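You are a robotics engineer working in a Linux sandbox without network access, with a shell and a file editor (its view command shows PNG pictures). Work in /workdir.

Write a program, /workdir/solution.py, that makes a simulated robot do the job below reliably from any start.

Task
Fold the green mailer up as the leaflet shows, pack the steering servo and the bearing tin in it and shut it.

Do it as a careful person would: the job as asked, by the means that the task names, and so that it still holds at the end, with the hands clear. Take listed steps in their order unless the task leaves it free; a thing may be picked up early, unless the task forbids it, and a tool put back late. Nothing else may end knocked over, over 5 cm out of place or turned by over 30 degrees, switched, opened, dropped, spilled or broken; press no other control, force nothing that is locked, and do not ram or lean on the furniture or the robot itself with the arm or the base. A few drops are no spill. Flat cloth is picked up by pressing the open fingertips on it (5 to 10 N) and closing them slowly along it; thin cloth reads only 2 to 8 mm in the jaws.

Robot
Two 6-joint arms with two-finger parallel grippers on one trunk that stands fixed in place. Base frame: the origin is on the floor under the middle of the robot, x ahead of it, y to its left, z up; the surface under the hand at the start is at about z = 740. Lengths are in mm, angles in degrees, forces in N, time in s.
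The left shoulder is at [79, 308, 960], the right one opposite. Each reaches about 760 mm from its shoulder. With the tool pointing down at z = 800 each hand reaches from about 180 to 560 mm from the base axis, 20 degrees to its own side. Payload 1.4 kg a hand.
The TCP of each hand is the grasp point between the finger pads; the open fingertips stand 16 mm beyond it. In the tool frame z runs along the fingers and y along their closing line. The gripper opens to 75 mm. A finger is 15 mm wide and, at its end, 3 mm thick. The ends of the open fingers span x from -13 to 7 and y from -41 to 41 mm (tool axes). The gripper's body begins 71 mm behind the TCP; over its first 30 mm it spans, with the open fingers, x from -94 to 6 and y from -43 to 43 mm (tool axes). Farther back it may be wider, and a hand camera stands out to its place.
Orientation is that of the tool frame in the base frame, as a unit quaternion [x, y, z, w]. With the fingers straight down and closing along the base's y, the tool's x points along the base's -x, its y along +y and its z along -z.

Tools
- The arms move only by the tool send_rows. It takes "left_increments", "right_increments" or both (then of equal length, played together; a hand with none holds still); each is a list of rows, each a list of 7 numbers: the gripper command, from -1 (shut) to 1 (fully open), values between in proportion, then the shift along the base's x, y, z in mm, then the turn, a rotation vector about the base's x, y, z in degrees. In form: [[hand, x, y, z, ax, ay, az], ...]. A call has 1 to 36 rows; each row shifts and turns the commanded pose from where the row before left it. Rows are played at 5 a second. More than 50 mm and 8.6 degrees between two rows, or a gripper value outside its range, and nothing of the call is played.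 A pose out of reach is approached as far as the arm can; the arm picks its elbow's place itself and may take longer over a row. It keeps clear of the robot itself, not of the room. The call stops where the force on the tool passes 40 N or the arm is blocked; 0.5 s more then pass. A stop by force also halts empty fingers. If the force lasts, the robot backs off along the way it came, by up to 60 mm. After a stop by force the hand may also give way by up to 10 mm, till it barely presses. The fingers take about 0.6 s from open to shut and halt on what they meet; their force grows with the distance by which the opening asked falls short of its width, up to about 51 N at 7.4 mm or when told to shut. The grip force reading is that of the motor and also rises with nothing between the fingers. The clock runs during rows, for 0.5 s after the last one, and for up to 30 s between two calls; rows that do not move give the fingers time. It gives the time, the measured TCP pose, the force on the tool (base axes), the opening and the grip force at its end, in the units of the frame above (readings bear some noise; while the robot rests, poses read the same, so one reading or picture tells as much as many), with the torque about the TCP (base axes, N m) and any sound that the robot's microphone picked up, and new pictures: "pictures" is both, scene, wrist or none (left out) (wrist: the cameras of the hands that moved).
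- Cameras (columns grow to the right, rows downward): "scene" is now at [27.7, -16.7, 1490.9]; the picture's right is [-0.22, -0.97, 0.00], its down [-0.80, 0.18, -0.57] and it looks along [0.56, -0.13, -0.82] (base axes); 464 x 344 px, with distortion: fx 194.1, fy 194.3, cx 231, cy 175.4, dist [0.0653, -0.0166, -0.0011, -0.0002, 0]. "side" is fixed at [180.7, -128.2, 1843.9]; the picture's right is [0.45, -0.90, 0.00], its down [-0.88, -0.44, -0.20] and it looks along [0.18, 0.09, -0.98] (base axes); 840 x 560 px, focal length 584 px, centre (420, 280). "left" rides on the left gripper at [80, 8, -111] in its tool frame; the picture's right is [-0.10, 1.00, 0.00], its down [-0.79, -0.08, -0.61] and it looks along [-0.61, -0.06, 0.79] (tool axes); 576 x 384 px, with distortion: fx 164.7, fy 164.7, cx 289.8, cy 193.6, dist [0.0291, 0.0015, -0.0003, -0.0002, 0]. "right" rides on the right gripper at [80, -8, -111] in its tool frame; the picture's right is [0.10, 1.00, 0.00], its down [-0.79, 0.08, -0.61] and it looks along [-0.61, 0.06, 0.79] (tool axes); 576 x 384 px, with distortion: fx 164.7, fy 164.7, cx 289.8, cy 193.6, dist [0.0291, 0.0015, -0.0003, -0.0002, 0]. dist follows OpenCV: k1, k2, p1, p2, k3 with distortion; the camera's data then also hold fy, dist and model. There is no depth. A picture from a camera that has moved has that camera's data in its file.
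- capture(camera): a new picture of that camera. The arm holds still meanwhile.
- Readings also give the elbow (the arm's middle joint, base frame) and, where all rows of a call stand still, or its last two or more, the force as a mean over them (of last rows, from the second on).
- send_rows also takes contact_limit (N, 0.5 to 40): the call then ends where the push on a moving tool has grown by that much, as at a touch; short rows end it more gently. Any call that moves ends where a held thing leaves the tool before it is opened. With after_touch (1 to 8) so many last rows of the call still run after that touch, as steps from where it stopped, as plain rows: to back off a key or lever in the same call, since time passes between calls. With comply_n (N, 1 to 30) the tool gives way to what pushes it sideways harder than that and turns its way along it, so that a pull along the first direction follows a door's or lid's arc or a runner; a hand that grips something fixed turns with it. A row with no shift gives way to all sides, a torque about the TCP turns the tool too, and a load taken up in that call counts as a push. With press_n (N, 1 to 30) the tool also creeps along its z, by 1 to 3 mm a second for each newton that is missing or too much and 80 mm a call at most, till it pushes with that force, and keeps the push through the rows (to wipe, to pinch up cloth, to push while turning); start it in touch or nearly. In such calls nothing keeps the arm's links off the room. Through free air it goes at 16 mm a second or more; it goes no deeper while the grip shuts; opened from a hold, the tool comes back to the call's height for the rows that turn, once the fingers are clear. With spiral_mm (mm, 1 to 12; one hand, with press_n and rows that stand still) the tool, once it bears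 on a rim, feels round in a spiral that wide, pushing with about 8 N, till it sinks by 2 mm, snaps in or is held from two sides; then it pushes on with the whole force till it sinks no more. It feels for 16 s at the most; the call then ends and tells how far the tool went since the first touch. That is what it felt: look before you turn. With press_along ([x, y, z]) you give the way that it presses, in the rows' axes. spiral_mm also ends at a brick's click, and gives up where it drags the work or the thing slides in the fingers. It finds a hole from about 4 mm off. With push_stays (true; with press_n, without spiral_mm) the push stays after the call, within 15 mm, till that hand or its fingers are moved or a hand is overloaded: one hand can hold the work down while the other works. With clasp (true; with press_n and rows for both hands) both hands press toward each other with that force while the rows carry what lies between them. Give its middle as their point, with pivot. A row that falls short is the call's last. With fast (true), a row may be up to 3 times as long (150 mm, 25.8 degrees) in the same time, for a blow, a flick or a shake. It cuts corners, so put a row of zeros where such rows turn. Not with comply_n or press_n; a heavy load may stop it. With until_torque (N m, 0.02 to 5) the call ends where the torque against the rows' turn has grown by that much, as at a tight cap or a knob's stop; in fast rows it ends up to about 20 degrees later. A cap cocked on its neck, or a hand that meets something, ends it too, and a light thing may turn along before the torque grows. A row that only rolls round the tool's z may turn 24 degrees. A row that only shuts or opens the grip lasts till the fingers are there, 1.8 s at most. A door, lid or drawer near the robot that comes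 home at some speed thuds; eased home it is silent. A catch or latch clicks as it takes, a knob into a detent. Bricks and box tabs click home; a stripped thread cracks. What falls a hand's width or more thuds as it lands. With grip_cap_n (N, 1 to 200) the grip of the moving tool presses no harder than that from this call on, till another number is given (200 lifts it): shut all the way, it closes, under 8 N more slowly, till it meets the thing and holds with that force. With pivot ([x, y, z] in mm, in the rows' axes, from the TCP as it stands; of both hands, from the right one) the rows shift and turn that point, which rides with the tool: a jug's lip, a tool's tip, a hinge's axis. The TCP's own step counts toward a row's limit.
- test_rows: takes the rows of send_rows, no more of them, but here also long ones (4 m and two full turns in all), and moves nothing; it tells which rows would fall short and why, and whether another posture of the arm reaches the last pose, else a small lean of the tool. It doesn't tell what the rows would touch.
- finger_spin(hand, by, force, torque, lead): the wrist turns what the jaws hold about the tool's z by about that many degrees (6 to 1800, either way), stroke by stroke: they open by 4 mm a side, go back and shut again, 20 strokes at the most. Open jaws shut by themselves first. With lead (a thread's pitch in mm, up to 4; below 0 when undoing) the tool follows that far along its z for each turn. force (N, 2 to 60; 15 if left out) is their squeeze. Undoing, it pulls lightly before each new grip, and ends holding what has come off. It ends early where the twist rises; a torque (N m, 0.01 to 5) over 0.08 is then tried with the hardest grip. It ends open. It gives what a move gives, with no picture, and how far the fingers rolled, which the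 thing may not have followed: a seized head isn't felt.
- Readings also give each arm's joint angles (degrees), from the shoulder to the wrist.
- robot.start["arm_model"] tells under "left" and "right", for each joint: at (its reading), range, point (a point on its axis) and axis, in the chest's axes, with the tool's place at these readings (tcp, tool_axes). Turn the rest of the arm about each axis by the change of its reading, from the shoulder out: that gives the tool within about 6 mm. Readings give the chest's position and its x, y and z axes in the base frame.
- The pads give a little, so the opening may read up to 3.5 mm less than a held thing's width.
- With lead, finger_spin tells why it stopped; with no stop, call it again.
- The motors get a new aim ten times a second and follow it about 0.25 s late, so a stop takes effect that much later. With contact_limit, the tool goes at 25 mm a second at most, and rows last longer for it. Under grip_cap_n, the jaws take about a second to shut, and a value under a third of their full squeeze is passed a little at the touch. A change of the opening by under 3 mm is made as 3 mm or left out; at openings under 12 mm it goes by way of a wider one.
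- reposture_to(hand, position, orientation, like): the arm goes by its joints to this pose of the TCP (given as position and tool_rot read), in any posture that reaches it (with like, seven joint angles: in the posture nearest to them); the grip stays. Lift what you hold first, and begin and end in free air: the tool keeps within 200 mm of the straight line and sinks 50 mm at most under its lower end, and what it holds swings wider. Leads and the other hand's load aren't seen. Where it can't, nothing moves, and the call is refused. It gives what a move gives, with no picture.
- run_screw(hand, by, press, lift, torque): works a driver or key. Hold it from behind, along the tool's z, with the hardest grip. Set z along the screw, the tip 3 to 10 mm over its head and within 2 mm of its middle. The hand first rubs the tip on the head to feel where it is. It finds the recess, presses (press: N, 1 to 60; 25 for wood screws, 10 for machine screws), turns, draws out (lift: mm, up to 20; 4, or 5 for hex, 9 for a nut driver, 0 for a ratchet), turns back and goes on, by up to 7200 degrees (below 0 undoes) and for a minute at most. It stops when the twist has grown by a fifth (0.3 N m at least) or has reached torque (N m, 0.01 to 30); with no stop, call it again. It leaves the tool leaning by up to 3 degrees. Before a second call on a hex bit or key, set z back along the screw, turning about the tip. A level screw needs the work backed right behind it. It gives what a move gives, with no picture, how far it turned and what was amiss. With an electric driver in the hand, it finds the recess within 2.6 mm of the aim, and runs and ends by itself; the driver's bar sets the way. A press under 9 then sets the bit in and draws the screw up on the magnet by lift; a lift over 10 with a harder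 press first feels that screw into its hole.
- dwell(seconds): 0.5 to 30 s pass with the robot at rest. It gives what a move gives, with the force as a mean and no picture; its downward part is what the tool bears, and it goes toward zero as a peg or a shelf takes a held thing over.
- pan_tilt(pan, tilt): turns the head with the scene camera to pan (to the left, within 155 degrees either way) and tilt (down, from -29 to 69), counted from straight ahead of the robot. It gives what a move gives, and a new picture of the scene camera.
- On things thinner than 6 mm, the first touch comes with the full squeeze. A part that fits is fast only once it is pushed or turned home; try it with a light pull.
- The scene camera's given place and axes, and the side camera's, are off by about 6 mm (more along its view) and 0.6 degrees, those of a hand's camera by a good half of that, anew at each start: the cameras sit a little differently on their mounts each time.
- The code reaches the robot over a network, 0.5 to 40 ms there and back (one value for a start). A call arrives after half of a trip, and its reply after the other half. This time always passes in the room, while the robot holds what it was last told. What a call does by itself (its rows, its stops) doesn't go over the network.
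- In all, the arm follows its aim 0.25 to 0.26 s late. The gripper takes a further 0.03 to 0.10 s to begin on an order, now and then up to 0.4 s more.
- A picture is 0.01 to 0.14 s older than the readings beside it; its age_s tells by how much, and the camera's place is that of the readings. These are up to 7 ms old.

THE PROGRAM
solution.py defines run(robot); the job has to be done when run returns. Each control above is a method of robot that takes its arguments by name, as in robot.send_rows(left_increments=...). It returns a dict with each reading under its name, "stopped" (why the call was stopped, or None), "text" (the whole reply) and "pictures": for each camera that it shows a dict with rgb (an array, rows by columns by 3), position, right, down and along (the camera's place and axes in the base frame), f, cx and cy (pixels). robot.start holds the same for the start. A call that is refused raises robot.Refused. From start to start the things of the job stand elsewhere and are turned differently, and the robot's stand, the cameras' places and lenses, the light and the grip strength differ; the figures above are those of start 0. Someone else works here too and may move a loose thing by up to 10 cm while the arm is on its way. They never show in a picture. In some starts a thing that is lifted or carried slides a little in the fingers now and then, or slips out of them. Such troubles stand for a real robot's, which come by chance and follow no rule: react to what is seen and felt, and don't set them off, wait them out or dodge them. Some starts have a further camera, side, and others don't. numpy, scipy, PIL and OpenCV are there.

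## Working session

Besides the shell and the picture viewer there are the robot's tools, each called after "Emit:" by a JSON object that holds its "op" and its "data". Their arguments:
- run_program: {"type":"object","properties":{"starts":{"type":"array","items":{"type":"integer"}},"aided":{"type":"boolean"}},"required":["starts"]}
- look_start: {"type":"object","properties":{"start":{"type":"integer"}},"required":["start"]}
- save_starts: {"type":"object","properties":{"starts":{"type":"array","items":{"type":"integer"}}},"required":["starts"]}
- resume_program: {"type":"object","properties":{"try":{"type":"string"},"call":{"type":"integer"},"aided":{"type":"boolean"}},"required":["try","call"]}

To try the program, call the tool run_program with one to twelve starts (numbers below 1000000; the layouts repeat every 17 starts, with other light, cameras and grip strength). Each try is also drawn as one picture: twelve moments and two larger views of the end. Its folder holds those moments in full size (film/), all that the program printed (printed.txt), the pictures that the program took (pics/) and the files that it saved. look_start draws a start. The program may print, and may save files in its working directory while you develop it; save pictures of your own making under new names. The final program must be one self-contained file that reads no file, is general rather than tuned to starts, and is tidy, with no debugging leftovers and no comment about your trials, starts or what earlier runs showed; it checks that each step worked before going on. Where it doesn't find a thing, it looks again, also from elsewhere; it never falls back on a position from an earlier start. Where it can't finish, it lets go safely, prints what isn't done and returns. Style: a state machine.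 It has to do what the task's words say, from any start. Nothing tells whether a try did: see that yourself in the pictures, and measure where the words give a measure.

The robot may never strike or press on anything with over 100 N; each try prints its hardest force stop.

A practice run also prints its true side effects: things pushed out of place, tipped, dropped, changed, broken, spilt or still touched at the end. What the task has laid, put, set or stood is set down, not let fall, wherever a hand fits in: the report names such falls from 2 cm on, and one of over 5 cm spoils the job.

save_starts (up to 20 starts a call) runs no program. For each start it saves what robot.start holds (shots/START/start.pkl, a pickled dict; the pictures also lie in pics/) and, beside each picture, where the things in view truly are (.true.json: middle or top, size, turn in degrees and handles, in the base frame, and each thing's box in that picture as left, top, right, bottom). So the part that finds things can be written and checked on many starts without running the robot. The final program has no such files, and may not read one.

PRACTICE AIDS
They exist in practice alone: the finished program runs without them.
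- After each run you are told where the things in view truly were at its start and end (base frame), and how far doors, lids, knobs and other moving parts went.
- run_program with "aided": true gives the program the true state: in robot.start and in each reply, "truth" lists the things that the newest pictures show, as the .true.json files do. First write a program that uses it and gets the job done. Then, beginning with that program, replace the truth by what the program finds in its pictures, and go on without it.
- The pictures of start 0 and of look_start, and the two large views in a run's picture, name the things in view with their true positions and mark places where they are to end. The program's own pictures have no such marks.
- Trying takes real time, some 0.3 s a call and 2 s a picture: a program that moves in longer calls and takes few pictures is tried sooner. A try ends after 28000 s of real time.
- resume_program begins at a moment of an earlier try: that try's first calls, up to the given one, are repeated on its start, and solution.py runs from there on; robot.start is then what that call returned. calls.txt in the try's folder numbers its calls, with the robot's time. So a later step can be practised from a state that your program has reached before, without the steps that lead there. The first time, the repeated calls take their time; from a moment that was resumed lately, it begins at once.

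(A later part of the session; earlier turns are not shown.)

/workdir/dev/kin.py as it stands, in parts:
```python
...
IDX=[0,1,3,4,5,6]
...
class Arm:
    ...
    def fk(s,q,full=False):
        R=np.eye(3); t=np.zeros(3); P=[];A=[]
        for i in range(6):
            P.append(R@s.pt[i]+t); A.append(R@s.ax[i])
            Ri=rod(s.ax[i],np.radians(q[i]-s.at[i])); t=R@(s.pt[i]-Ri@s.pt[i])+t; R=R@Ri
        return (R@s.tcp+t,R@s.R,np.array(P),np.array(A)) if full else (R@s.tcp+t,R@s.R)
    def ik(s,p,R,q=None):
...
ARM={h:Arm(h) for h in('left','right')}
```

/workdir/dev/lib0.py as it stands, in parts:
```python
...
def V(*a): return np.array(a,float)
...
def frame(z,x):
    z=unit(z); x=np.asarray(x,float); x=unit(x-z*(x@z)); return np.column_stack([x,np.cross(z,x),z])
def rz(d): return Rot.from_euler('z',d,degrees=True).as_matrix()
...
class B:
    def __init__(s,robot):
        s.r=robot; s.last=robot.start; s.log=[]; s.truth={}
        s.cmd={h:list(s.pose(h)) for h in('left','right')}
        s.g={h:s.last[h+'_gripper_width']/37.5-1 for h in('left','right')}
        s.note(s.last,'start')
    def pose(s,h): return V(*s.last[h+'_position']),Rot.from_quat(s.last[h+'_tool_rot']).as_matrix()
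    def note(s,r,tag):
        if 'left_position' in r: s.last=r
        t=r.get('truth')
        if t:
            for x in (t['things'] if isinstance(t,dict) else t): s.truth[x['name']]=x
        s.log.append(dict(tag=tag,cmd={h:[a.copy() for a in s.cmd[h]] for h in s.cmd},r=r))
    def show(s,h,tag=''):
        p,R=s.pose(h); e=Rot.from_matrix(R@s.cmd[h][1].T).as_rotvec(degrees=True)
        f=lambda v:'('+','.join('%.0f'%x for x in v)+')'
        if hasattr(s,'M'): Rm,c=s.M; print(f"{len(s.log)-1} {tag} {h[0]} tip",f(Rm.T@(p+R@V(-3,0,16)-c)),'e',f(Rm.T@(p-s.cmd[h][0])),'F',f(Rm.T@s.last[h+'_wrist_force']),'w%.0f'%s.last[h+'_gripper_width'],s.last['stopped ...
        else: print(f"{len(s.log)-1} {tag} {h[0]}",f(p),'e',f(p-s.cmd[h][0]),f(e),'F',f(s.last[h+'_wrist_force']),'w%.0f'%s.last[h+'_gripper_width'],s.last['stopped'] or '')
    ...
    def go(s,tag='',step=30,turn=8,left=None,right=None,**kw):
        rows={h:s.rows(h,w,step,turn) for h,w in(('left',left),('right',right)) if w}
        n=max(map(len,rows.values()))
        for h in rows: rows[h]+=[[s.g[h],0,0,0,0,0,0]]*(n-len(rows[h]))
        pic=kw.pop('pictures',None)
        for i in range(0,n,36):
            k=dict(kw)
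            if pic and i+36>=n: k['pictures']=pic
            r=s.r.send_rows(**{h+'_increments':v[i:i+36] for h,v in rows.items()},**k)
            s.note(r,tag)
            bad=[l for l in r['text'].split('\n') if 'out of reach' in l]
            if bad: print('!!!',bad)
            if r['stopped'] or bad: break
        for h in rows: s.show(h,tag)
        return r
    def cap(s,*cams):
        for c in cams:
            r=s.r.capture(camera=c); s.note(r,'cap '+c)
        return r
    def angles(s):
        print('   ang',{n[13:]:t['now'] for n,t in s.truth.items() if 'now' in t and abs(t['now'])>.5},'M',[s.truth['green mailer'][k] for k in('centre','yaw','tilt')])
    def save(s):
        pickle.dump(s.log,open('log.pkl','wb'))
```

Emit:
{"op": "run_program", "data": {"starts": [15], "aided": true}}

```text
start 15: the program ran to its end; ended at 50 s after 25 calls; force stops 0; side effects: px mailer is still touched; picture: runs/004_start15/film.png
truly, at the start (base frame, mm): green mailer middle [364.0, -44.0, 741.0], turned -73.0 degrees; steering servo middle [481.0, 223.0, 750.0], turned -75.0 degrees; green mailer inside top [367.0, -43.0, 743.0], turned -73.0 degrees; bearing tin middle [467.0, -410.0, 748.0], turned -74.0 degrees; green mailer left outer wall middle [328.0, 71.0, 741.0], turned to -0.0 degrees (shut 90.0, open 0.0); green mailer left wall top middle [318.0, 102.0, 741.0], turned to 0.0 degrees (shut 90.0, open 0.0); green mailer left inner wall middle [308.0, 133.0, 741.0], turned to 0.0 degrees (shut 90.0, open 0.0); green mailer left back ear middle [409.0, 86.0, 741.0], turned to 0.0 degrees (shut 90.0, open 0.0); green mailer left front ear middle [252.0, 37.0, 741.0], turned to -0.0 degrees (shut 90.0, open 0.0);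 green mailer back wall middle [443.0, -19.0, 741.0], turned to -0.0 degrees (shut 90.0, open 0.0); green mailer front wall middle [284.0, -69.0, 741.0], turned to 0.0 degrees (shut 90.0, open 0.0); green mailer left lid wing middle [492.0, 102.0, 741.0], turned to 0.0 degrees (shut 90.0, open 0.0); green mailer lid middle [521.0, 5.0, 741.0], turned to -0.0 degrees (shut 90.0, open 0.0); green mailer right outer wall middle [400.0, -159.0, 741.0], turned to -0.0 degrees (shut 90.0, open 0.0); green mailer right back ear middle [475.0, -126.0, 741.0], turned to 0.0 degrees (shut 90.0, open 0.0); green mailer right front ear middle [318.0, -175.0, 741.0], turned to -0.0 degrees (shut 90.0, open 0.0)
truly, at the end (base frame, mm): green mailer middle [369.0, -52.0, 741.0], turned -72.0 degrees; steering servo middle [481.0, 223.0, 750.0], turned -75.0 degrees; green mailer inside top [373.0, -51.0, 743.0], turned -72.0 degrees; bearing tin middle [467.0, -410.0, 748.0], turned -74.0 degrees; green mailer left outer wall middle [332.0, 63.0, 741.0], turned to 0.0 degrees (shut 90.0, open 0.0); green mailer right inner wall middle [425.0, -229.0, 742.0], turned to -0.0 degrees (shut 90.0, open 0.0); green mailer front wall middle [290.0, -78.0, 742.0], turned to 0.1 degrees (shut 90.0, open 0.0); green mailer back wall middle [449.0, -27.0, 741.0], turned to 0.0 degrees (shut 90.0, open 0.0); green mailer left front ear middle [257.0, 29.0, 742.0], turned to 0.0 degrees (shut 90.0, open 0.0); green mailer left back ear middle [413.0, 79.0, 742.0], turned to 0.0 degrees (shut 90.0, open 0.0); green mailer left wall top middle [322.0, 94.0, 742.0], turned to -0.0 degrees (shut 90.0, open 0.0); green mailer right wall top middle [416.0, -198.0, 742.0], turned to -0.0 degrees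 (shut 90.0, open 0.0); green mailer right outer wall middle [406.0, -167.0, 742.0], turned to 0.0 degrees (shut 90.0, open 0.0); green mailer left inner wall middle [313.0, 125.0, 742.0], turned to -0.0 degrees (shut 90.0, open 0.0); green mailer right front ear middle [324.0, -183.0, 742.0], turned to -0.0 degrees (shut 90.0, open 0.0); green mailer right back ear middle [481.0, -133.0, 742.0], turned to 0.0 degrees (shut 90.0, open 0.0)
truly, parts that move: green mailer left outer wall turns from 90 (shut) to 0 (open) degrees: -0 at the start, -0 to -0 on the way, 0 at the end; green mailer left wall top turns from 90 (shut) to 0 (open) degrees: 0 at the start, 0 to 0 on the way, -0 at the end; green mailer left inner wall turns from 90 (shut) to 0 (open) degrees: 0 at the start, 0 to 0 on the way, -0 at the end; green mailer left back ear turns from 90 (shut) to 0 (open) degrees: 0 at the start, 0 to 0 on the way, 0 at the end; green mailer left front ear turns from 90 (shut) to 0 (open) degrees: -0 at the start, -0 to -0 on the way, 0 at the end; green mailer back wall turns from 90 (shut) to 0 (open) degrees: -0 at the start, -0 to -0 on the way, 0 at the end; green mailer front wall turns from 90 (shut) to 0 (open) degrees: 0 at the start, 0 to 0.1 on the way, 0.1 at the end; green mailer left lid wing turns from 90 (shut) to 0 (open) degrees: 0 at the start, 0 to 0 on the way, 0 at the end
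!!! IK left [300.  90. 870.] [ 10.7  20.  155.2 -24.8  30.8 123.5] 0.005469906118833023 -5.5402759752716975
!!! ['left hand out of reach, approached as far as the arm can: row 23 (row 23: joint 6 at its end (1 is at the shoulder); short by 4.0 mm and 3.0 degrees)']
1 look l (299,96,871) e (-1,6,1) (2,-3,-3) F (-1,0,2) w75 
1 look r (326,-300,947) e (-4,0,-3) (0,1,0) F (2,-1,0) w75 
2 look r (323,-65,855) e (-7,-5,5) (0,1,4) F (-2,-2,1) w75 
4 look r (331,-59,854) e (1,1,4) (1,-0,-3) F (-3,-3,0) w75 
6 look r (330,-59,853) e (0,1,3) (1,-0,-3) F (-4,-3,-0) w75 
8 look r (328,-59,854) e (-2,1,4) (1,-0,-3) F (-4,-5,-1) w75 
10 look r (331,-59,851) e (1,1,1) (0,0,-3) F (3,2,-0) w75 
12 away r (336,-250,899) e (6,0,-1) (-0,-0,1) F (4,2,1) w75 
13 away l (330,198,926) e (0,-2,-4) (-1,1,0) F (-0,-1,-1) w75 
14 up l tip (-52,-9,118) e (-12,-8,-2) F (-3,-3,-0) w0 
14 up r tip (239,-3,122) e (-1,-3,2) F (-3,-4,0) w0 
15 dn l tip (-45,-0,36) e (-5,0,6) F (0,0,1) w0 
15 dn r tip (239,-2,40) e (-1,-2,10) F (0,0,1) w0 
16 press l tip (-33,7,3) e (7,6,21) F (-2,-1,7) w0 
16 press r tip (244,5,2) e (3,5,10) F (-0,0,2) w0 
17 slide r tip (225,6,-3) e (24,5,5) F (10,2,5) w0 
   ang {} M [[369.0, -52.0, 741.0], -72.0, 0]
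18 lift r tip (208,3,5) e (9,3,-9) F (2,4,-1) w0 
   ang {} M [[369.0, -52.0, 741.0], -72.0, 0]
19 lift r tip (194,2,26) e (4,2,-9) F (2,5,-1) w0 
   ang {} M [[369.0, -52.0, 741.0], -72.0, 0]
20 lift r tip (175,2,45) e (5,2,-10) F (2,5,-1) w0 
   ang {} M [[369.0, -52.0, 741.0], -72.0, 0]
21 lift r tip (131,-4,48) e (1,-3,-7) F (1,4,-2) w0 
   ang {} M [[369.0, -52.0, 741.0], -72.0, 0]
22 lift r tip (99,-3,43) e (-1,-3,-7) F (1,4,-2) w0 
   ang {} M [[369.0, -52.0, 741.0], -72.0, 0]
23 back r tip (239,-1,53) e (-1,-2,3) F (-4,-4,1) w0 
   ang {} M [[369.0, -52.0, 741.0], -72.0, 0]
   ang {} M [[369.0, -52.0, 741.0], -72.0, 0]
```

```bash
cd /workdir; cat > dev/sheet.py <<'E'
"""sheet.py run cam idx,idx.. [x0 y0 x1 y1 scale cols gamma]"""
import sys,glob,pickle,cv2,numpy as np
d=glob.glob('/workdir/runs/%03d_*'%int(sys.argv[1]))[0]
L=pickle.load(open(d+'/log.pkl','rb'))
a=sys.argv[4:]
ims=[]
for it in sys.argv[3].split(','):
  rng=range(int(it.split('-')[0]),int(it.split('-')[-1])+1)
  for i in rng:
    for cam in sys.argv[2].split(','):
        p=L[i]['r'].get('pictures',{}).get(cam)
        if p is None: continue
        im=p['rgb'][...,::-1]
        if a: x0,y0,x1,y1=map(int,a[:4]); im=im[y0:y1,x0:x1]
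        s=float(a[4]) if len(a)>4 else 1
        g=float(a[6]) if len(a)>6 else .7
        im=cv2.resize((255*(im/255.)**g).astype('uint8'),None,fx=s,fy=s,interpolation=cv2.INTER_CUBIC if s>=1 else cv2.INTER_AREA)
        cv2.putText(im,f"{i} {cam[0]} {L[i]['tag']}",(4,16),0,.55,(0,0,255),2); ims.append(im)
n=int(a[5]) if len(a)>5 else 3
H=max(i.shape[0] for i in ims); W=max(i.shape[1] for i in ims)
ims=[np.pad(i,((0,H-i.shape[0]),(0,W-i.shape[1]),(0,0))) for i in ims]
ims+=[0*ims[0]]*(-len(ims)%n)
cv2.imwrite('/workdir/tmp/a.png',np.vstack([np.hstack(ims[i:i+n]) for i in range(0,len(ims),n)]))
E
python3 dev/sheet.py 4 right 15-20 190 80 390 240 2.4 3; cp tmp/a.png tmp/b.png;  python3 dev/sheet.py 4 left 3-11 0 0 576 384 1 3 0.6
```

```text
(no output)
```

View /workdir/tmp/a.png

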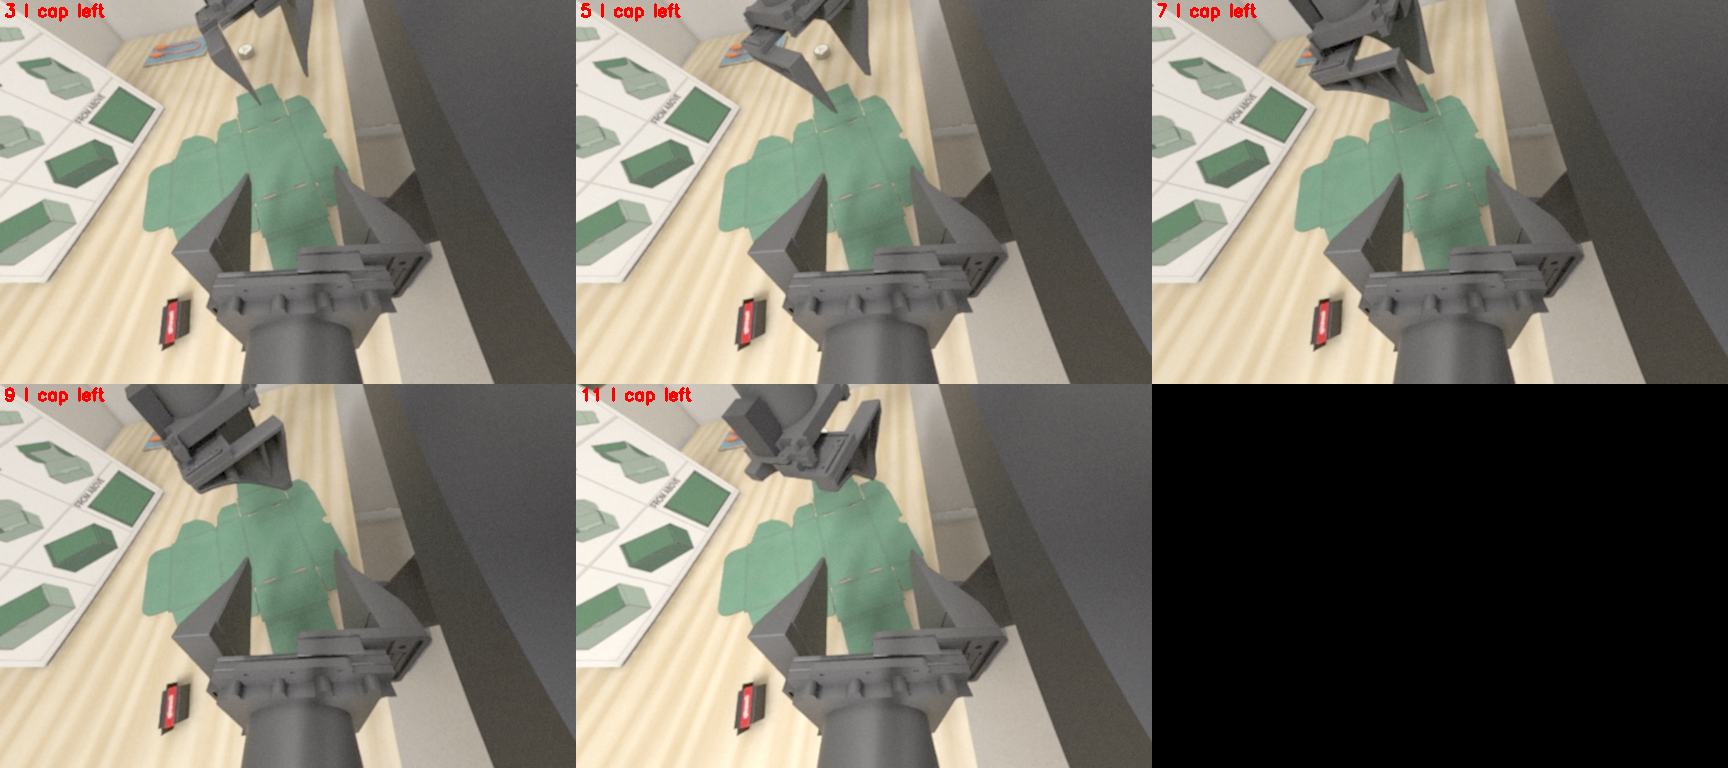

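View /workdir/tmp/b.png

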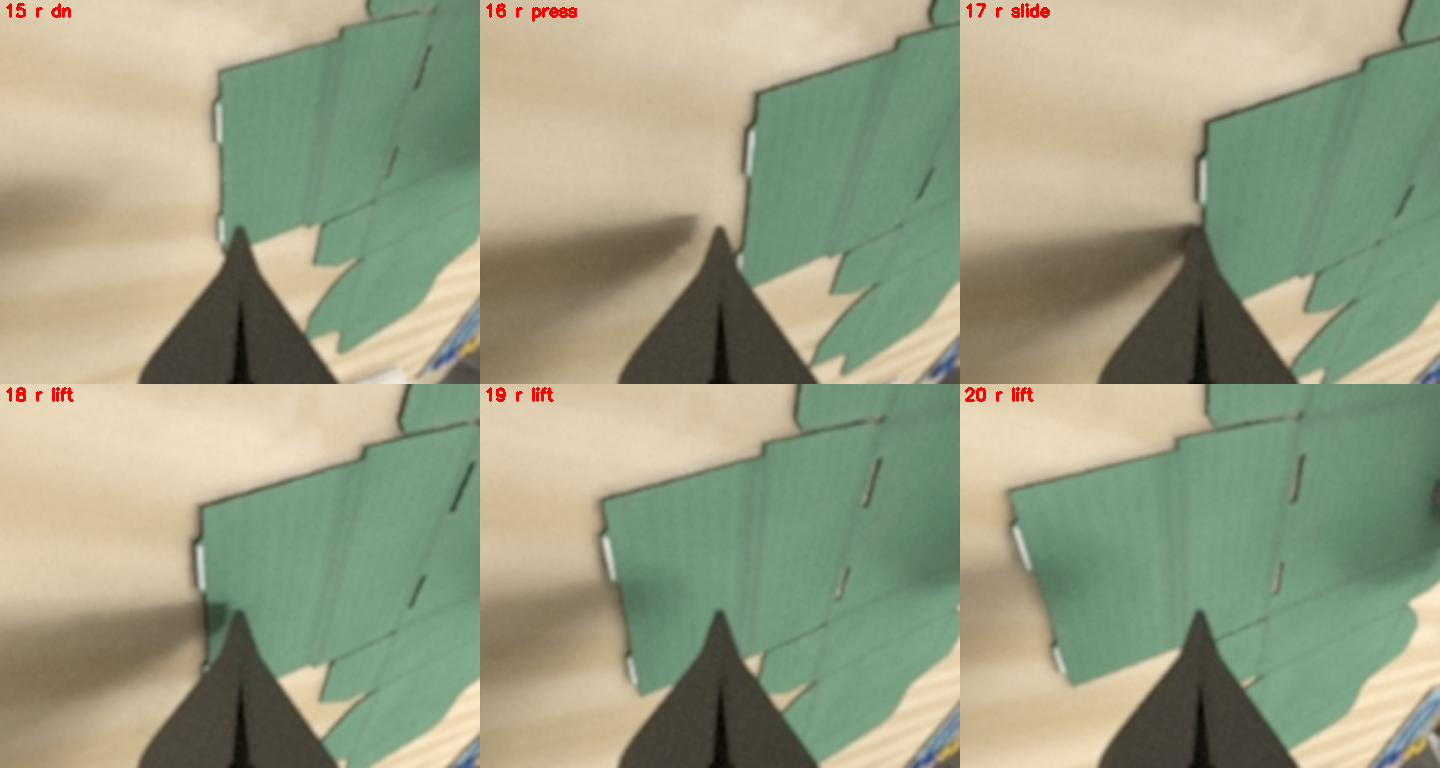

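```bash
cd /workdir
cat >> dev/lib0.py <<'E'
    def mailer(s):
        m=s.truth['green mailer']; s.M=rz(m['yaw']),V(*m['centre'][:2],740)
    def T(s,p,R,g=None,tip=V(-3,0,16)):
        Rm,c=s.M; return (c+Rm@(V(*p)-R@tip),Rm@R,g)
    def servo(s,tag,n=2,**hands):
        s.go(tag,**{h:[w] for h,w in hands.items()})
        for i in range(n):
            k={}
            for h,w in hands.items():
                p,R=s.pose(h); k[h]=[(s.cmd[h][0]+.8*(w[0]-p),Rot.from_rotvec(.8*Rot.from_matrix(w[1]@R.T).as_rotvec()).as_matrix()@s.cmd[h][1],None,2)]
            s.quiet=True; s.go(tag,**k); s.quiet=False
    def rel(s,h,d,R=None,g=None,n=None):
        w=(s.cmd[h][0]+s.M[0]@V(*d),R,g); return w if n is None else w+(n,)
E
sed -i 's/        for h in rows: s.show(h,tag)/        if not getattr(s,"quiet",0):\n            for h in rows: s.show(h,tag)/' dev/lib0.py
cat > dev/e2.py <<'E'
def run(robot):
    b=B(robot); T=b.T
    try:
        b.mailer()
        RL=frame([.5,0.1,-.8],[0,-1,0]); RR=frame([-.7,0.0,-.7],[0,-1,0])
        lo=V(-3,39,16) if RR[2,1]<0 else V(-3,-39,16)
        b.go('up',left=[T((-40,0,120),RL,-1)],right=[T((240,0,120),RR,1,lo)])
        b.servo('dn',left=T((0,0,12),RL),right=T((235,0,10),RR,1,lo))
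        b.go('press',left=[(None,None,None,5)],press_n=10,press_along=[0,0,-1],push_stays=True,pictures='wrist'); print(b.last['text'][-400:])
        b.go('press',right=[b.rel('right',(0,0,-22),n=4)],pictures='wrist'); b.angles()
        for i in range(4):
            b.go('slide',step=4,right=[b.rel('right',(-12,0,0))],pictures='wrist'); b.angles()
        for i in range(5):
            b.go('lift',step=3,right=[b.rel('right',(-3,0,9))],pictures='wrist'); b.angles()
    finally: b.save()
E
cat dev/kin.py dev/lib0.py dev/e2.py > solution.py
```

```text
(no output)
```

Emit:
{"op": "run_program", "data": {"starts": [15], "aided": true}}

```text
start 15: the program ran to its end; ended at 20 s after 15 calls; force stops 0; side effects: px mailer is still touched; px mailer right inner is still touched; picture: runs/005_start15/film.png
truly, at the start (base frame, mm): green mailer middle [364.0, -44.0, 741.0], turned -73.0 degrees; steering servo middle [481.0, 223.0, 750.0], turned -75.0 degrees; green mailer inside top [367.0, -43.0, 743.0], turned -73.0 degrees; bearing tin middle [467.0, -410.0, 748.0], turned -74.0 degrees; green mailer left outer wall middle [328.0, 71.0, 741.0], turned to -0.0 degrees (shut 90.0, open 0.0); green mailer left wall top middle [318.0, 102.0, 741.0], turned to 0.0 degrees (shut 90.0, open 0.0); green mailer left inner wall middle [308.0, 133.0, 741.0], turned to 0.0 degrees (shut 90.0, open 0.0); green mailer left back ear middle [409.0, 86.0, 741.0], turned to 0.0 degrees (shut 90.0, open 0.0); green mailer left front ear middle [252.0, 37.0, 741.0], turned to -0.0 degrees (shut 90.0, open 0.0); green mailer back wall middle [443.0, -19.0, 741.0], turned to -0.0 degrees (shut 90.0, open 0.0); green mailer front wall middle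 [284.0, -69.0, 741.0], turned to 0.0 degrees (shut 90.0, open 0.0); green mailer left lid wing middle [492.0, 102.0, 741.0], turned to 0.0 degrees (shut 90.0, open 0.0); green mailer lid middle [521.0, 5.0, 741.0], turned to -0.0 degrees (shut 90.0, open 0.0); green mailer right outer wall middle [400.0, -159.0, 741.0], turned to -0.0 degrees (shut 90.0, open 0.0); green mailer right back ear middle [475.0, -126.0, 741.0], turned to 0.0 degrees (shut 90.0, open 0.0); green mailer right front ear middle [318.0, -175.0, 741.0], turned to -0.0 degrees (shut 90.0, open 0.0)
truly, at the end (base frame, mm): green mailer middle [371.0, -53.0, 741.0], turned -72.0 degrees; steering servo middle [481.0, 223.0, 750.0], turned -75.0 degrees; green mailer inside top [374.0, -52.0, 743.0], turned -72.0 degrees; bearing tin middle [467.0, -410.0, 748.0], turned -74.0 degrees; green mailer right inner wall middle [428.0, -229.0, 746.0], turned to 4.4 degrees (shut 90.0, open 0.0); green mailer right wall top middle [418.0, -199.0, 742.0], turned to 4.0 degrees (shut 90.0, open 0.0); green mailer back wall middle [450.0, -27.0, 742.0], turned to 0.1 degrees (shut 90.0, open 0.0); green mailer front wall middle [292.0, -79.0, 742.0], turned to 0.1 degrees (shut 90.0, open 0.0); green mailer right outer wall middle [408.0, -167.0, 741.0], turned to -0.0 degrees (shut 90.0, open 0.0); green mailer right back ear middle [483.0, -133.0, 742.0], turned to 0.0 degrees (shut 90.0, open 0.0); green mailer left outer wall middle [333.0, 62.0, 742.0], turned to 0.2 degrees (shut 90.0, open 0.0); green mailer right front ear middle [327.0, -184.0, 742.0], turned to 0.0 degrees (shut 90.0, open 0.0); green mailer left back ear middle [414.0, 78.0, 742.0], turned to 0.0 degrees (shut 90.0, open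 0.0); green mailer left front ear middle [258.0, 27.0, 742.0], turned to 0.0 degrees (shut 90.0, open 0.0); green mailer left wall top middle [323.0, 93.0, 742.0], turned to 0.0 degrees (shut 90.0, open 0.0); green mailer lid middle [528.0, -1.0, 742.0], turned to -0.0 degrees (shut 90.0, open 0.0)
truly, parts that move: green mailer left outer wall turns from 90 (shut) to 0 (open) degrees: -0 at the start, -0 to 0.2 on the way, 0.2 at the end; green mailer left wall top turns from 90 (shut) to 0 (open) degrees: 0 at the start, 0 to 0 on the way, 0 at the end; green mailer left inner wall turns from 90 (shut) to 0 (open) degrees: 0 at the start, 0 to 0 on the way, 0 at the end; green mailer left back ear turns from 90 (shut) to 0 (open) degrees: 0 at the start, 0 to 0 on the way, 0 at the end; green mailer left front ear turns from 90 (shut) to 0 (open) degrees: -0 at the start, -0 to -0 on the way, 0 at the end; green mailer back wall turns from 90 (shut) to 0 (open) degrees: -0 at the start, -0 to 0.1 on the way, 0.1 at the end; green mailer front wall turns from 90 (shut) to 0 (open) degrees: 0 at the start, 0 to 0.1 on the way, 0.1 at the end; green mailer left lid wing turns from 90 (shut) to 0 (open) degrees: 0 at the start, 0 to 0 on the way, 0 at the end
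!!! IK right [ 426.5 -258.8  898.9] [ -7.5  51.3  61.6  89.6  50.  -32.8] 0.0032957590316868846 -1.60938556245479
1 up l tip (-44,2,113) e (-4,2,-7) F (3,1,-1) w0 
1 up r tip (230,21,131) e (16,20,-16) F (-5,-7,-2) w75 
2 dn l tip (-16,-8,9) e (-15,-7,-3) F (-4,-1,1) w0 
2 dn r tip (213,-3,48) e (5,-3,11) F (1,0,1) w75 
5 press l tip (9,5,3) e (0,0,-8) F (-5,-2,6) w0 
9, 0.98, 1.37]
right_wrist_torque: [-0.03, 0.0, 0.03]
right_gripper_width: 75.0
right_grasp_force: 0.2
right_joint angles: [-6.9, 60.2, 0.0, 71.1, 70.4, 49.5, -32.0]
right_elbow: [307.1, -330.1, 1091.0]
left joints allow a turn about the tool's z of: [190.0, -50.0]
chest position: [0.1, 0.1, 959.9]
chest axes: [[1.0, 0.0, 0.0001], [0.0, 1.0, 0.0], [-0.0001, 0.0, 1.0]]
head pan, tilt: [-12.8, 62.3]
6 press r tip (207,-0,17) e (3,-6,8) F (-3,-5,2) w75 
   ang {} M [[370.0, -54.0, 741.0], -72.0, 0]
7 slide r tip (205,2,16) e (13,-3,8) F (8,3,4) w75 
   ang {} M [[372.0, -58.0, 741.0], -72.0, 0]
8 slide r tip (203,7,16) e (23,1,8) F (10,3,6) w75 
   ang {} M [[372.0, -60.0, 741.0], -72.0, 0]
9 slide r tip (200,12,16) e (32,6,8) F (12,4,6) w75 
   ang {} M [[372.0, -60.0, 741.0], -72.0, 0]
10 slide r tip (197,13,16) e (40,7,8) F (14,3,8) w75 
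   ang {} M [[372.0, -59.0, 741.0], -72.0, 0]
11 lift r tip (194,14,17) e (40,8,-0) F (13,4,5) w75 
   ang {} M [[371.0, -56.0, 741.0], -72.0, 0]
12 lift r tip (192,14,17) e (41,8,-9) F (13,4,3) w75 
   ang {} M [[371.0, -55.0, 741.0], -72.0, 0]
13 lift r tip (191,14,18) e (43,8,-17) F (13,4,-1) w75 
   ang {} M [[371.0, -55.0, 741.0], -72.0, 0]
14 lift r tip (190,14,19) e (45,8,-24) F (13,4,-2) w75 
   ang {} M [[371.0, -55.0, 741.0], -72.0, 0]
15 lift r tip (187,16,29) e (45,10,-24) F (11,2,-1) w75 
   ang {'right inner wall': 4.4, 'right wall top': 4.0} M [[371.0, -53.0, 741.0], -72.0, 0]
```

```bash
cd /workdir; cat > tmp/id.py <<'E'
import sys,glob,pickle; sys.path.insert(0,'dev')
from kin import *
np.set_printoptions(precision=2,suppress=True,linewidth=150)
X=[];Y=[]
for run,hands,mx in ((2,('left','right'),9),(4,('right',),99),(5,('right',),0)):
    L=pickle.load(open(glob.glob('runs/%03d_*'%run)[0]+'/log.pkl','rb'))
    for h in hands:
        A=ARM[h]
        for l in L[1:mx]:
            r=l['r']
            if 'time' not in r: continue
            q=np.array(r[h+'_joint angles'])[IDX]
            p=np.array(r[h+'_position']); R=Rot.from_quat(r[h+'_tool_rot']).as_matrix()
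            p0,R0,P,Ax=A.fk(q,True)
            qm=A.ik(p,R,q)[0]; qc=A.ik(*l['cmd'][h],q)[0]
            F=np.array(r[h+'_wrist_force']); T=np.array(r[h+'_wrist_torque'])
            tau=np.cross(Ax,p0-P)@F/1000+Ax@T
            X.append(np.radians(qc-qm)); Y.append(tau)
            if run==4 and len(X)%2: print(p0-p,np.degrees(X[-1]),tau)
X=np.array(X);Y=np.array(Y)
for j in range(6):
    k=-(X[:,j]@Y[:,j])/(X[:,j]@X[:,j]); print(j,k,np.std(Y[:,j]+k*X[:,j]),np.std(Y[:,j]))
E
python3 tmp/id.py
```

```text
[-0.2  -0.14  0.2 ] [ 0.13 -0.28 -0.55 -0.21  0.34  0.48] [-0.19 -0.1  -0.5  -0.32  0.09 -0.06]
[0.08 0.14 0.03] [ 0.26  1.14 -0.9   0.63  0.36 -2.77] [-0.01  0.34  1.42  1.04  0.03 -0.2 ]
[-0.08 -0.27 -0.36] [ 0.18  1.14 -0.87  0.45  0.18 -2.78] [-0.32  0.88  2.14  1.41  0.11 -0.06]
[-0.17  0.1  -0.29] [-0.27 -1.08  1.14  0.22 -0.39  1.1 ] [ 0.48 -0.5  -1.65 -1.12 -0.29  0.1 ]
[-0.01 -0.15  0.03] [-0.33  1.53 -1.59  1.03 -1.08 -0.84] [ 0.81  0.32  1.5   1.16 -0.14  0.18]
[ 0.04 -0.09  0.2 ] [-0.13  1.63  0.31 -0.49 -0.78 -0.41] [ 0.07 -0.62 -0.29  0.09 -0.08  0.07]
[ 0.33 -0.06  0.56] [ 0.44 -1.35  0.69  1.31 -1.64  0.76] [-0.39 -0.59 -1.54 -1.03  0.27 -0.19]
[ 0.05  0.   -0.1 ] [ 0.36 -1.71  0.62  0.88 -0.62  0.47] [-0.76 -0.69 -2.01 -1.37  0.3  -0.17]
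[-0.15 -0.11  0.  ] [ 0.05 -1.55  0.45 -0.42  0.57  0.37] [-0.64  0.15 -1.16 -0.95  0.38 -0.14]
[-0.37  0.15 -0.26] [-0.19  1.66 -1.73  1.01 -0.92 -0.57] [ 0.71  0.46  1.59  1.12 -0.14  0.15]
0 59.2471372804162 0.38237348890039147 0.653664154479929
1 -7.944065736364507 0.6209124764204965 0.6361452569802218
2 72.0253717224805 0.5880123073918658 1.2777728077948447
3 -8.084428255151336 0.8206825361095986 0.8269259081959743
4 3.866983103603802 0.19669481052344628 0.2017007124126035
5 1.1545440360861376 0.10076438206358017 0.10251644786775653
```

```bash
cd /workdir; cat > tmp/id.py <<'E'
import sys,glob,pickle; sys.path.insert(0,'dev')
from kin import *
from scipy.optimize import least_squares
np.set_printoptions(precision=2,suppress=True,linewidth=150)
D=[]
for run,hands,mn,mx in ((2,('left','right'),1,9),(4,('right',),1,99),(4,('left',),14,99)):
    L=pickle.load(open(glob.glob('runs/%03d_*'%run)[0]+'/log.pkl','rb'))
    for h in hands:
        A=ARM[h]
        for l in L[mn:mx]:
            r=l['r']
            if 'time' not in r: continue
            q=np.array(r[h+'_joint angles'])[IDX]
            p=np.array(r[h+'_position']); R=Rot.from_quat(r[h+'_tool_rot']).as_matrix()
            p0,R0,P,Ax=A.fk(q,True)
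            qm=A.ik(p,R,q)[0]; qc=A.ik(*l['cmd'][h],q)[0]
            F=np.array(r[h+'_wrist_force']); T=np.array(r[h+'_wrist_torque'])
            D.append((np.radians(qc-qm),np.cross(Ax,p0-P)/1000,Ax,F,T,run,h))
def pred(x,d,mode):
    dq,Jv,Ax=d[:3]; tau=-x[:6]*dq
    J=np.hstack([Jv,Ax*x[6]])
    w=np.linalg.solve(J.T@J+x[7]**2*np.eye(6),J.T@tau); return np.r_[w[:3],w[3:]*x[6]]
r=least_squares(lambda x:np.concatenate([(pred(x,d,0)-np.r_[d[3],d[4]])*[1,1,1,8,8,8] for d in D]),[80,80,80,10,10,10,.2,.02],loss='soft_l1')
print(r.x,r.fun.reshape(-1,6).std(0))
for d in D[16::3]: print(d[5:],np.degrees(d[0]),pred(r.x,d,0),d[3],d[4])
E
python3 tmp/id.py
```

```text
[ -3.6   -1.18   0.04   3.67   2.17   1.02 373.36  26.81] [3.01 2.06 3.06 0.31 0.23 0.25]
(4, 'right') [ 0.13 -0.28 -0.55 -0.21  0.34  0.48] [-0.    0.    0.    0.01  0.    0.01] [ 1.6 -0.8  0.5] [0.04 0.04 0.02]
(4, 'right') [ 0.31  1.06 -1.    0.71  0.41 -2.78] [-0.    0.   -0.    0.02  0.   -0.01] [-3.6 -3.  -0.3] [ 0.04 -0.01 -0.04]
(4, 'right') [-0.27 -1.08  1.14  0.22 -0.39  1.1 ] [-0.   -0.    0.   -0.01 -0.01  0.  ] [4.3 2.5 0.7] [ 0.   -0.03  0.01]
(4, 'right') [-0.28  1.67 -0.17 -1.53 -0.83 -0.62] [ 0.   -0.    0.   -0.02  0.05 -0.  ] [ 0.3 -0.4  0.8] [-0.04  0.03 -0.03]
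(4, 'right') [ 0.44 -1.35  0.69  1.31 -1.64  0.76] [-0.    0.   -0.   -0.06 -0.03  0.01] [ 4.1 -0.7 -0.9] [-0.14 -0.06  0.07]
(4, 'right') [ 0.14 -1.35  0.37 -0.55 -0.13  0.5 ] [-0.   -0.    0.   -0.01  0.    0.01] [ 4.6 -0.1 -2.1] [-0.01  0.03  0.06]
(4, 'right') [-0.19  1.66 -1.73  1.01 -0.92 -0.57] [ 0.    0.   -0.   -0.04 -0.   -0.01] [-4.7  1.8  0.8] [-0.07 -0.01 -0.03]
(4, 'left') [ 0.23  3.16  0.69 -1.72  0.79  2.9 ] [ 0.    0.    0.    0.04  0.04 -0.04] [-1.6  1.2  6.6] [ 0.06  0.02 -0.04]
(4, 'left') [ 0.22  2.84  0.69 -0.92  1.05  2.81] [ 0.    0.   -0.    0.02  0.03 -0.04] [-1.6  1.4  7.1] [ 0.03  0.02 -0.03]
(4, 'left') [ 0.24  2.78  0.65 -0.74  1.13  2.79] [ 0.    0.   -0.    0.02  0.03 -0.04] [-2.1  2.7  7.2] [0.03 0.01 0.03]
```

```bash
cd /workdir; python3 - <<'E'
s=open('tmp/id.py').read().split('def pred')[0]
exec(s)
for name,rows in (('all',slice(0,6)),('3',slice(0,3))):
    A=[];y=[]
    for dq,Jv,Ax,F,T,_,_ in D:
        Pn=np.zeros((3,6)); Pn[:,rows]=np.linalg.pinv(Jv[rows]); A.append(-Pn*dq); y.append(F)
    A=np.vstack(A); y=np.concatenate(y)
    r=least_squares(lambda k:A@k-y,np.ones(6),loss='soft_l1'); print(name,r.x,r.fun.reshape(-1,3).std(0),np.median(abs(r.fun)))
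    if name=='all': K=r.x
A=[];y=[]
for dq,Jv,Ax,F,T,_,_ in D[16::2]:
    tau=-K*dq; print(np.degrees(dq),np.linalg.pinv(Jv)@tau,F,(tau-Jv@F)[3:],(Ax@T)[3:])
E
```

```text
all [ 77.09  39.55  89.21  19.38  51.1  -56.37] [1.32 0.99 1.63] 0.6883912988425309
3 [32.2  33.11 27.47  1.    1.    1.  ] [1.46 1.18 2.33] 1.0105723108774847
[ 0.13 -0.28 -0.55 -0.21  0.34  0.48] [-1.38  0.24 -1.46] [ 1.6 -0.8  0.5] [ 0.43 -0.43  0.51] [ 0.04 -0.04 -0.02]
[ 0.26  1.14 -0.9   0.63  0.36 -2.77] [-2.44 -3.11  2.35] [-3.3 -3.   0.3] [-1.28 -0.4  -2.53] [-0.03 -0.06 -0.01]
[ 0.18  1.14 -0.87  0.45  0.18 -2.78] [-1.33 -2.69  1.59] [-4.1 -4.8 -0.8] [-1.62 -0.32 -2.65] [-0.06 -0.05  0.02]
[-0.27 -1.08  1.14  0.22 -0.39  1.1 ] [ 3.55  1.49 -0.96] [4.3 2.5 0.7] [1.01 0.65 0.98] [-0.03  0.   -0.01]
[-0.33  1.53 -1.59  1.03 -1.08 -0.84] [-4.53 -0.25  0.83] [-4.9  2.1  0.3] [-1.52  1.18 -0.97] [-0.01  0.08  0.04]
[-0.13  1.63  0.31 -0.49 -0.78 -0.41] [ 0.11 -0.52  2.61] [0.2 0.2 1.8] [ 0.12  0.86 -0.44] [0.05 0.09 0.03]
[ 0.44 -1.35  0.69  1.31 -1.64  0.76] [ 3.34 -1.91 -4.44] [ 4.1 -0.7 -0.9] [0.52 1.32 0.84] [-0.07  0.13 -0.1 ]
[ 0.36 -1.71  0.62  0.88 -0.62  0.47] [ 3.25 -0.61 -4.18] [ 5.6 -0.9 -0.9] [0.98 0.32 0.58] [-0.09  0.07 -0.06]
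[ 0.05 -1.55  0.45 -0.42  0.57  0.37] [ 1.57  1.41 -2.7 ] [ 4.4 -0.1 -2.5] [ 1.12 -0.91  0.47] [ 0.03 -0.02 -0.03]
[-0.19  1.66 -1.73  1.01 -0.92 -0.57] [-4.91 -0.58  2.29] [-4.7  1.8  0.8] [-1.48  1.03 -0.69] [-0.02  0.07  0.02]
[ 0.4   1.39  1.48 -4.97  0.26  3.4 ] [ 1.38 -0.41  2.88] [0.4 0.1 1.1] [ 1.84 -0.21  3.32] [ 0.03 -0.04  0.02]
[ 0.21  2.88  0.76 -1.15  0.96  2.86] [-1.04  1.05  6.34] [-2.5  1.5  7.2] [ 0.62 -0.18  2.69] [ 0.05  0.01 -0.  ]
[ 0.22  2.84  0.69 -0.92  1.05  2.81] [-1.18  1.18  6.41] [-1.6  1.4  7.1] [ 0.69 -0.37  2.62] [ 0.03 -0.01 -0.02]
[ 0.26  2.79  0.64 -0.74  1.14  2.8 ] [-1.29  1.36  6.48] [-1.1  1.6  7. ] [ 0.67 -0.54  2.62] [ 0.03  0.01 -0.01]
[ 0.24  2.76  0.69 -0.76  1.13  2.78] [-1.15  1.13  6.31] [-1.1  2.4  5.9] [ 0.47 -0.68  2.66] [0.08 0.01 0.  ]
```

```bash
cd /workdir; cat > dev/mk.py <<'E'
"""mk.py exp.py [run call]: builds solution.py (with embedded resume state)"""
import sys,glob,pickle
pre='RES=None\n'
if len(sys.argv)>2:
    d=glob.glob('/workdir/runs/%03d_*'%int(sys.argv[2]))[0]; L=pickle.load(open(d+'/log.pkl','rb')); n=int(sys.argv[3])
    truth={}
    for l in L:
        for x in l['r'].get('truth') or []: truth[x['name']]=x
        if l.get('n',L.index(l) if 'n' not in l else 0)==n: break
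    pre='RES='+repr(dict(n=n,cmd={h:[a.tolist() for a in v] for h,v in l['cmd'].items()},truth=truth,g=l.get('g')))+'\n'
    print(d)
open('/workdir/solution.py','w').write(pre+''.join(open('/workdir/dev/'+f).read() for f in('kin.py','lib0.py',sys.argv[1])))
E
python3 - <<'E'
s=open('/workdir/dev/lib0.py').read()
s=s.replace("        s.note(s.last,'start')","""        s.n0=0
        if RES:
            s.cmd={h:[np.array(a) for a in v] for h,v in RES['cmd'].items()}; s.truth=RES['truth']; s.n0=RES['n']
            if RES['g']: s.g=RES['g']
        s.note(s.last,'start')""").replace("s.log.append(dict(tag=tag,","s.log.append(dict(n=s.n0+len(s.log),g=dict(s.g),tag=tag,").replace("{len(s.log)-1}","{s.n0+len(s.log)-1}")
open('/workdir/dev/lib0.py','w').write(s)
s=open('/workdir/dev/sheet.py').read()
s=s.replace("a=sys.argv[4:]","a=sys.argv[4:]\nL={l.get('n',i):l for i,l in enumerate(L)}").replace("p=L[i]['r'].get('pictures',{}).get(cam)","p=L[i]['r'].get('pictures',{}).get(cam) if i in L else None")
open('/workdir/dev/sheet.py','w').write(s)
s=open('/workdir/dev/mk.py').read()
s=s.replace("    for l in L:\n","    for i,l in enumerate(L):\n").replace("l.get('n',L.index(l) if 'n' not in l else 0)","l.get('n',i)")
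open('/workdir/dev/mk.py','w').write(s)
E
cat > dev/e3.py <<'E'
def run(robot):
    b=B(robot); T=b.T
    try:
        b.mailer()
        RR=frame([-.7,0.0,-.7],[0,-1,0])
        lo=V(-3,39,16) if RR[2,1]<0 else V(-3,-39,16)
        for p in [(185,0,45),(170,0,50),(150,0,50),(135,0,45)]:
            b.go('lift',step=4,right=[T(p,RR,1,lo)],pictures='wrist'); b.angles()
        b.cap('side')
        b.go('back',step=10,right=[T((230,0,45),RR,1,lo)],pictures='wrist'); b.angles()
        b.note(robot.dwell(seconds=10),'dwell'); b.cap('right'); b.angles()
    finally: b.save()
E
python3 dev/mk.py e3.py 5 15
```

```text
/workdir/runs/005_start15
```

Emit:
{"op": "resume_program", "data": {"try": "005_start15", "call": 15, "aided": true}}

```text
start 15: the program ran to its end; ended at 40 s after 8 calls; force stops 0; side effects: px mailer is still touched; picture: runs/006_start15/film.png
truly, at the start (base frame, mm): green mailer middle [364.0, -44.0, 741.0], turned -73.0 degrees; steering servo middle [481.0, 223.0, 750.0], turned -75.0 degrees; green mailer inside top [367.0, -43.0, 743.0], turned -73.0 degrees; bearing tin middle [467.0, -410.0, 748.0], turned -74.0 degrees; green mailer left outer wall middle [328.0, 71.0, 741.0], turned to -0.0 degrees (shut 90.0, open 0.0); green mailer left wall top middle [318.0, 102.0, 741.0], turned to 0.0 degrees (shut 90.0, open 0.0); green mailer left inner wall middle [308.0, 133.0, 741.0], turned to 0.0 degrees (shut 90.0, open 0.0); green mailer left back ear middle [409.0, 86.0, 741.0], turned to 0.0 degrees (shut 90.0, open 0.0); green mailer left front ear middle [252.0, 37.0, 741.0], turned to -0.0 degrees (shut 90.0, open 0.0); green mailer back wall middle [443.0, -19.0, 741.0], turned to -0.0 degrees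 (shut 90.0, open 0.0); green mailer front wall middle [284.0, -69.0, 741.0], turned to 0.0 degrees (shut 90.0, open 0.0); green mailer left lid wing middle [492.0, 102.0, 741.0], turned to 0.0 degrees (shut 90.0, open 0.0); green mailer lid middle [521.0, 5.0, 741.0], turned to -0.0 degrees (shut 90.0, open 0.0); green mailer right outer wall middle [400.0, -159.0, 741.0], turned to -0.0 degrees (shut 90.0, open 0.0); green mailer right back ear middle [475.0, -126.0, 741.0], turned to 0.0 degrees (shut 90.0, open 0.0); green mailer right front ear middle [318.0, -175.0, 741.0], turned to -0.0 degrees (shut 90.0, open 0.0)
truly, at the end (base frame, mm): green mailer middle [371.0, -54.0, 741.0], turned -72.0 degrees; steering servo middle [481.0, 223.0, 750.0], turned -75.0 degrees; green mailer inside top [375.0, -53.0, 743.0], turned -72.0 degrees; bearing tin middle [467.0, -410.0, 748.0], turned -74.0 degrees; green mailer back wall middle [451.0, -28.0, 742.0], turned to 0.0 degrees (shut 90.0, open 0.0); green mailer front wall middle [292.0, -80.0, 742.0], turned to 0.1 degrees (shut 90.0, open 0.0); green mailer right inner wall middle [430.0, -231.0, 742.0], turned to -0.3 degrees (shut 90.0, open 0.0); green mailer right wall top middle [419.0, -200.0, 742.0], turned to -0.4 degrees (shut 90.0, open 0.0); green mailer right outer wall middle [409.0, -169.0, 742.0], turned to 0.3 degrees (shut 90.0, open 0.0); green mailer left outer wall middle [334.0, 60.0, 742.0], turned to 0.1 degrees (shut 90.0, open 0.0); green mailer right back ear middle [484.0, -134.0, 742.0], turned to 0.0 degrees (shut 90.0, open 0.0); green mailer right front ear middle [328.0, -186.0, 742.0], turned to 0.0 degrees (shut 90.0, open 0.0); green mailer left back ear middle [415.0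, 77.0, 742.0], turned to 0.0 degrees (shut 90.0, open 0.0); green mailer left front ear middle [259.0, 26.0, 742.0], turned to 0.0 degrees (shut 90.0, open 0.0); green mailer left wall top middle [323.0, 91.0, 742.0], turned to -0.0 degrees (shut 90.0, open 0.0); green mailer lid middle [529.0, -2.0, 742.0], turned to -0.0 degrees (shut 90.0, open 0.0)
truly, parts that move: green mailer left outer wall turns from 90 (shut) to 0 (open) degrees: -0 at the start, -0 to 0.2 on the way, 0.1 at the end; green mailer left wall top turns from 90 (shut) to 0 (open) degrees: 0 at the start, 0 to 0 on the way, -0 at the end; green mailer left inner wall turns from 90 (shut) to 0 (open) degrees: 0 at the start, 0 to 0 on the way, 0 at the end; green mailer left back ear turns from 90 (shut) to 0 (open) degrees: 0 at the start, 0 to 0 on the way, 0 at the end; green mailer left front ear turns from 90 (shut) to 0 (open) degrees: -0 at the start, -0 to -0 on the way, 0 at the end; green mailer back wall turns from 90 (shut) to 0 (open) degrees: -0 at the start, -0 to 0.1 on the way, 0 at the end; green mailer front wall turns from 90 (shut) to 0 (open) degrees: 0 at the start, 0 to 0.1 on the way, 0.1 at the end; green mailer left lid wing turns from 90 (shut) to 0 (open) degrees: 0 at the start, 0 to 0 on the way, 0 at the end
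16 lift r tip (159,-3,70) e (1,-3,-3) F (-3,-4,0) w75 
   ang {} M [[371.0, -53.0, 741.0], -72.0, 0]
17 lift r tip (147,-5,69) e (5,-5,-9) F (3,5,-1) w75 
   ang {} M [[371.0, -53.0, 741.0], -72.0, 0]
18 lift r tip (126,-5,66) e (4,-5,-11) F (3,5,-2) w75 
   ang {} M [[371.0, -53.0, 741.0], -72.0, 0]
19 lift r tip (112,-6,62) e (5,-5,-10) F (3,5,-1) w75 
   ang {} M [[371.0, -54.0, 741.0], -72.0, 0]
21 back r tip (200,4,76) e (-3,4,3) F (-4,-4,1) w75 
   ang {} M [[371.0, -54.0, 741.0], -72.0, 0]
   ang {} M [[371.0, -54.0, 741.0], -72.0, 0]
```

```bash
cd /workdir; python3 dev/sheet.py 5 right 6,7,10,13,14,15 150 100 400 260 2.2 3
```

```text
(no output)
```

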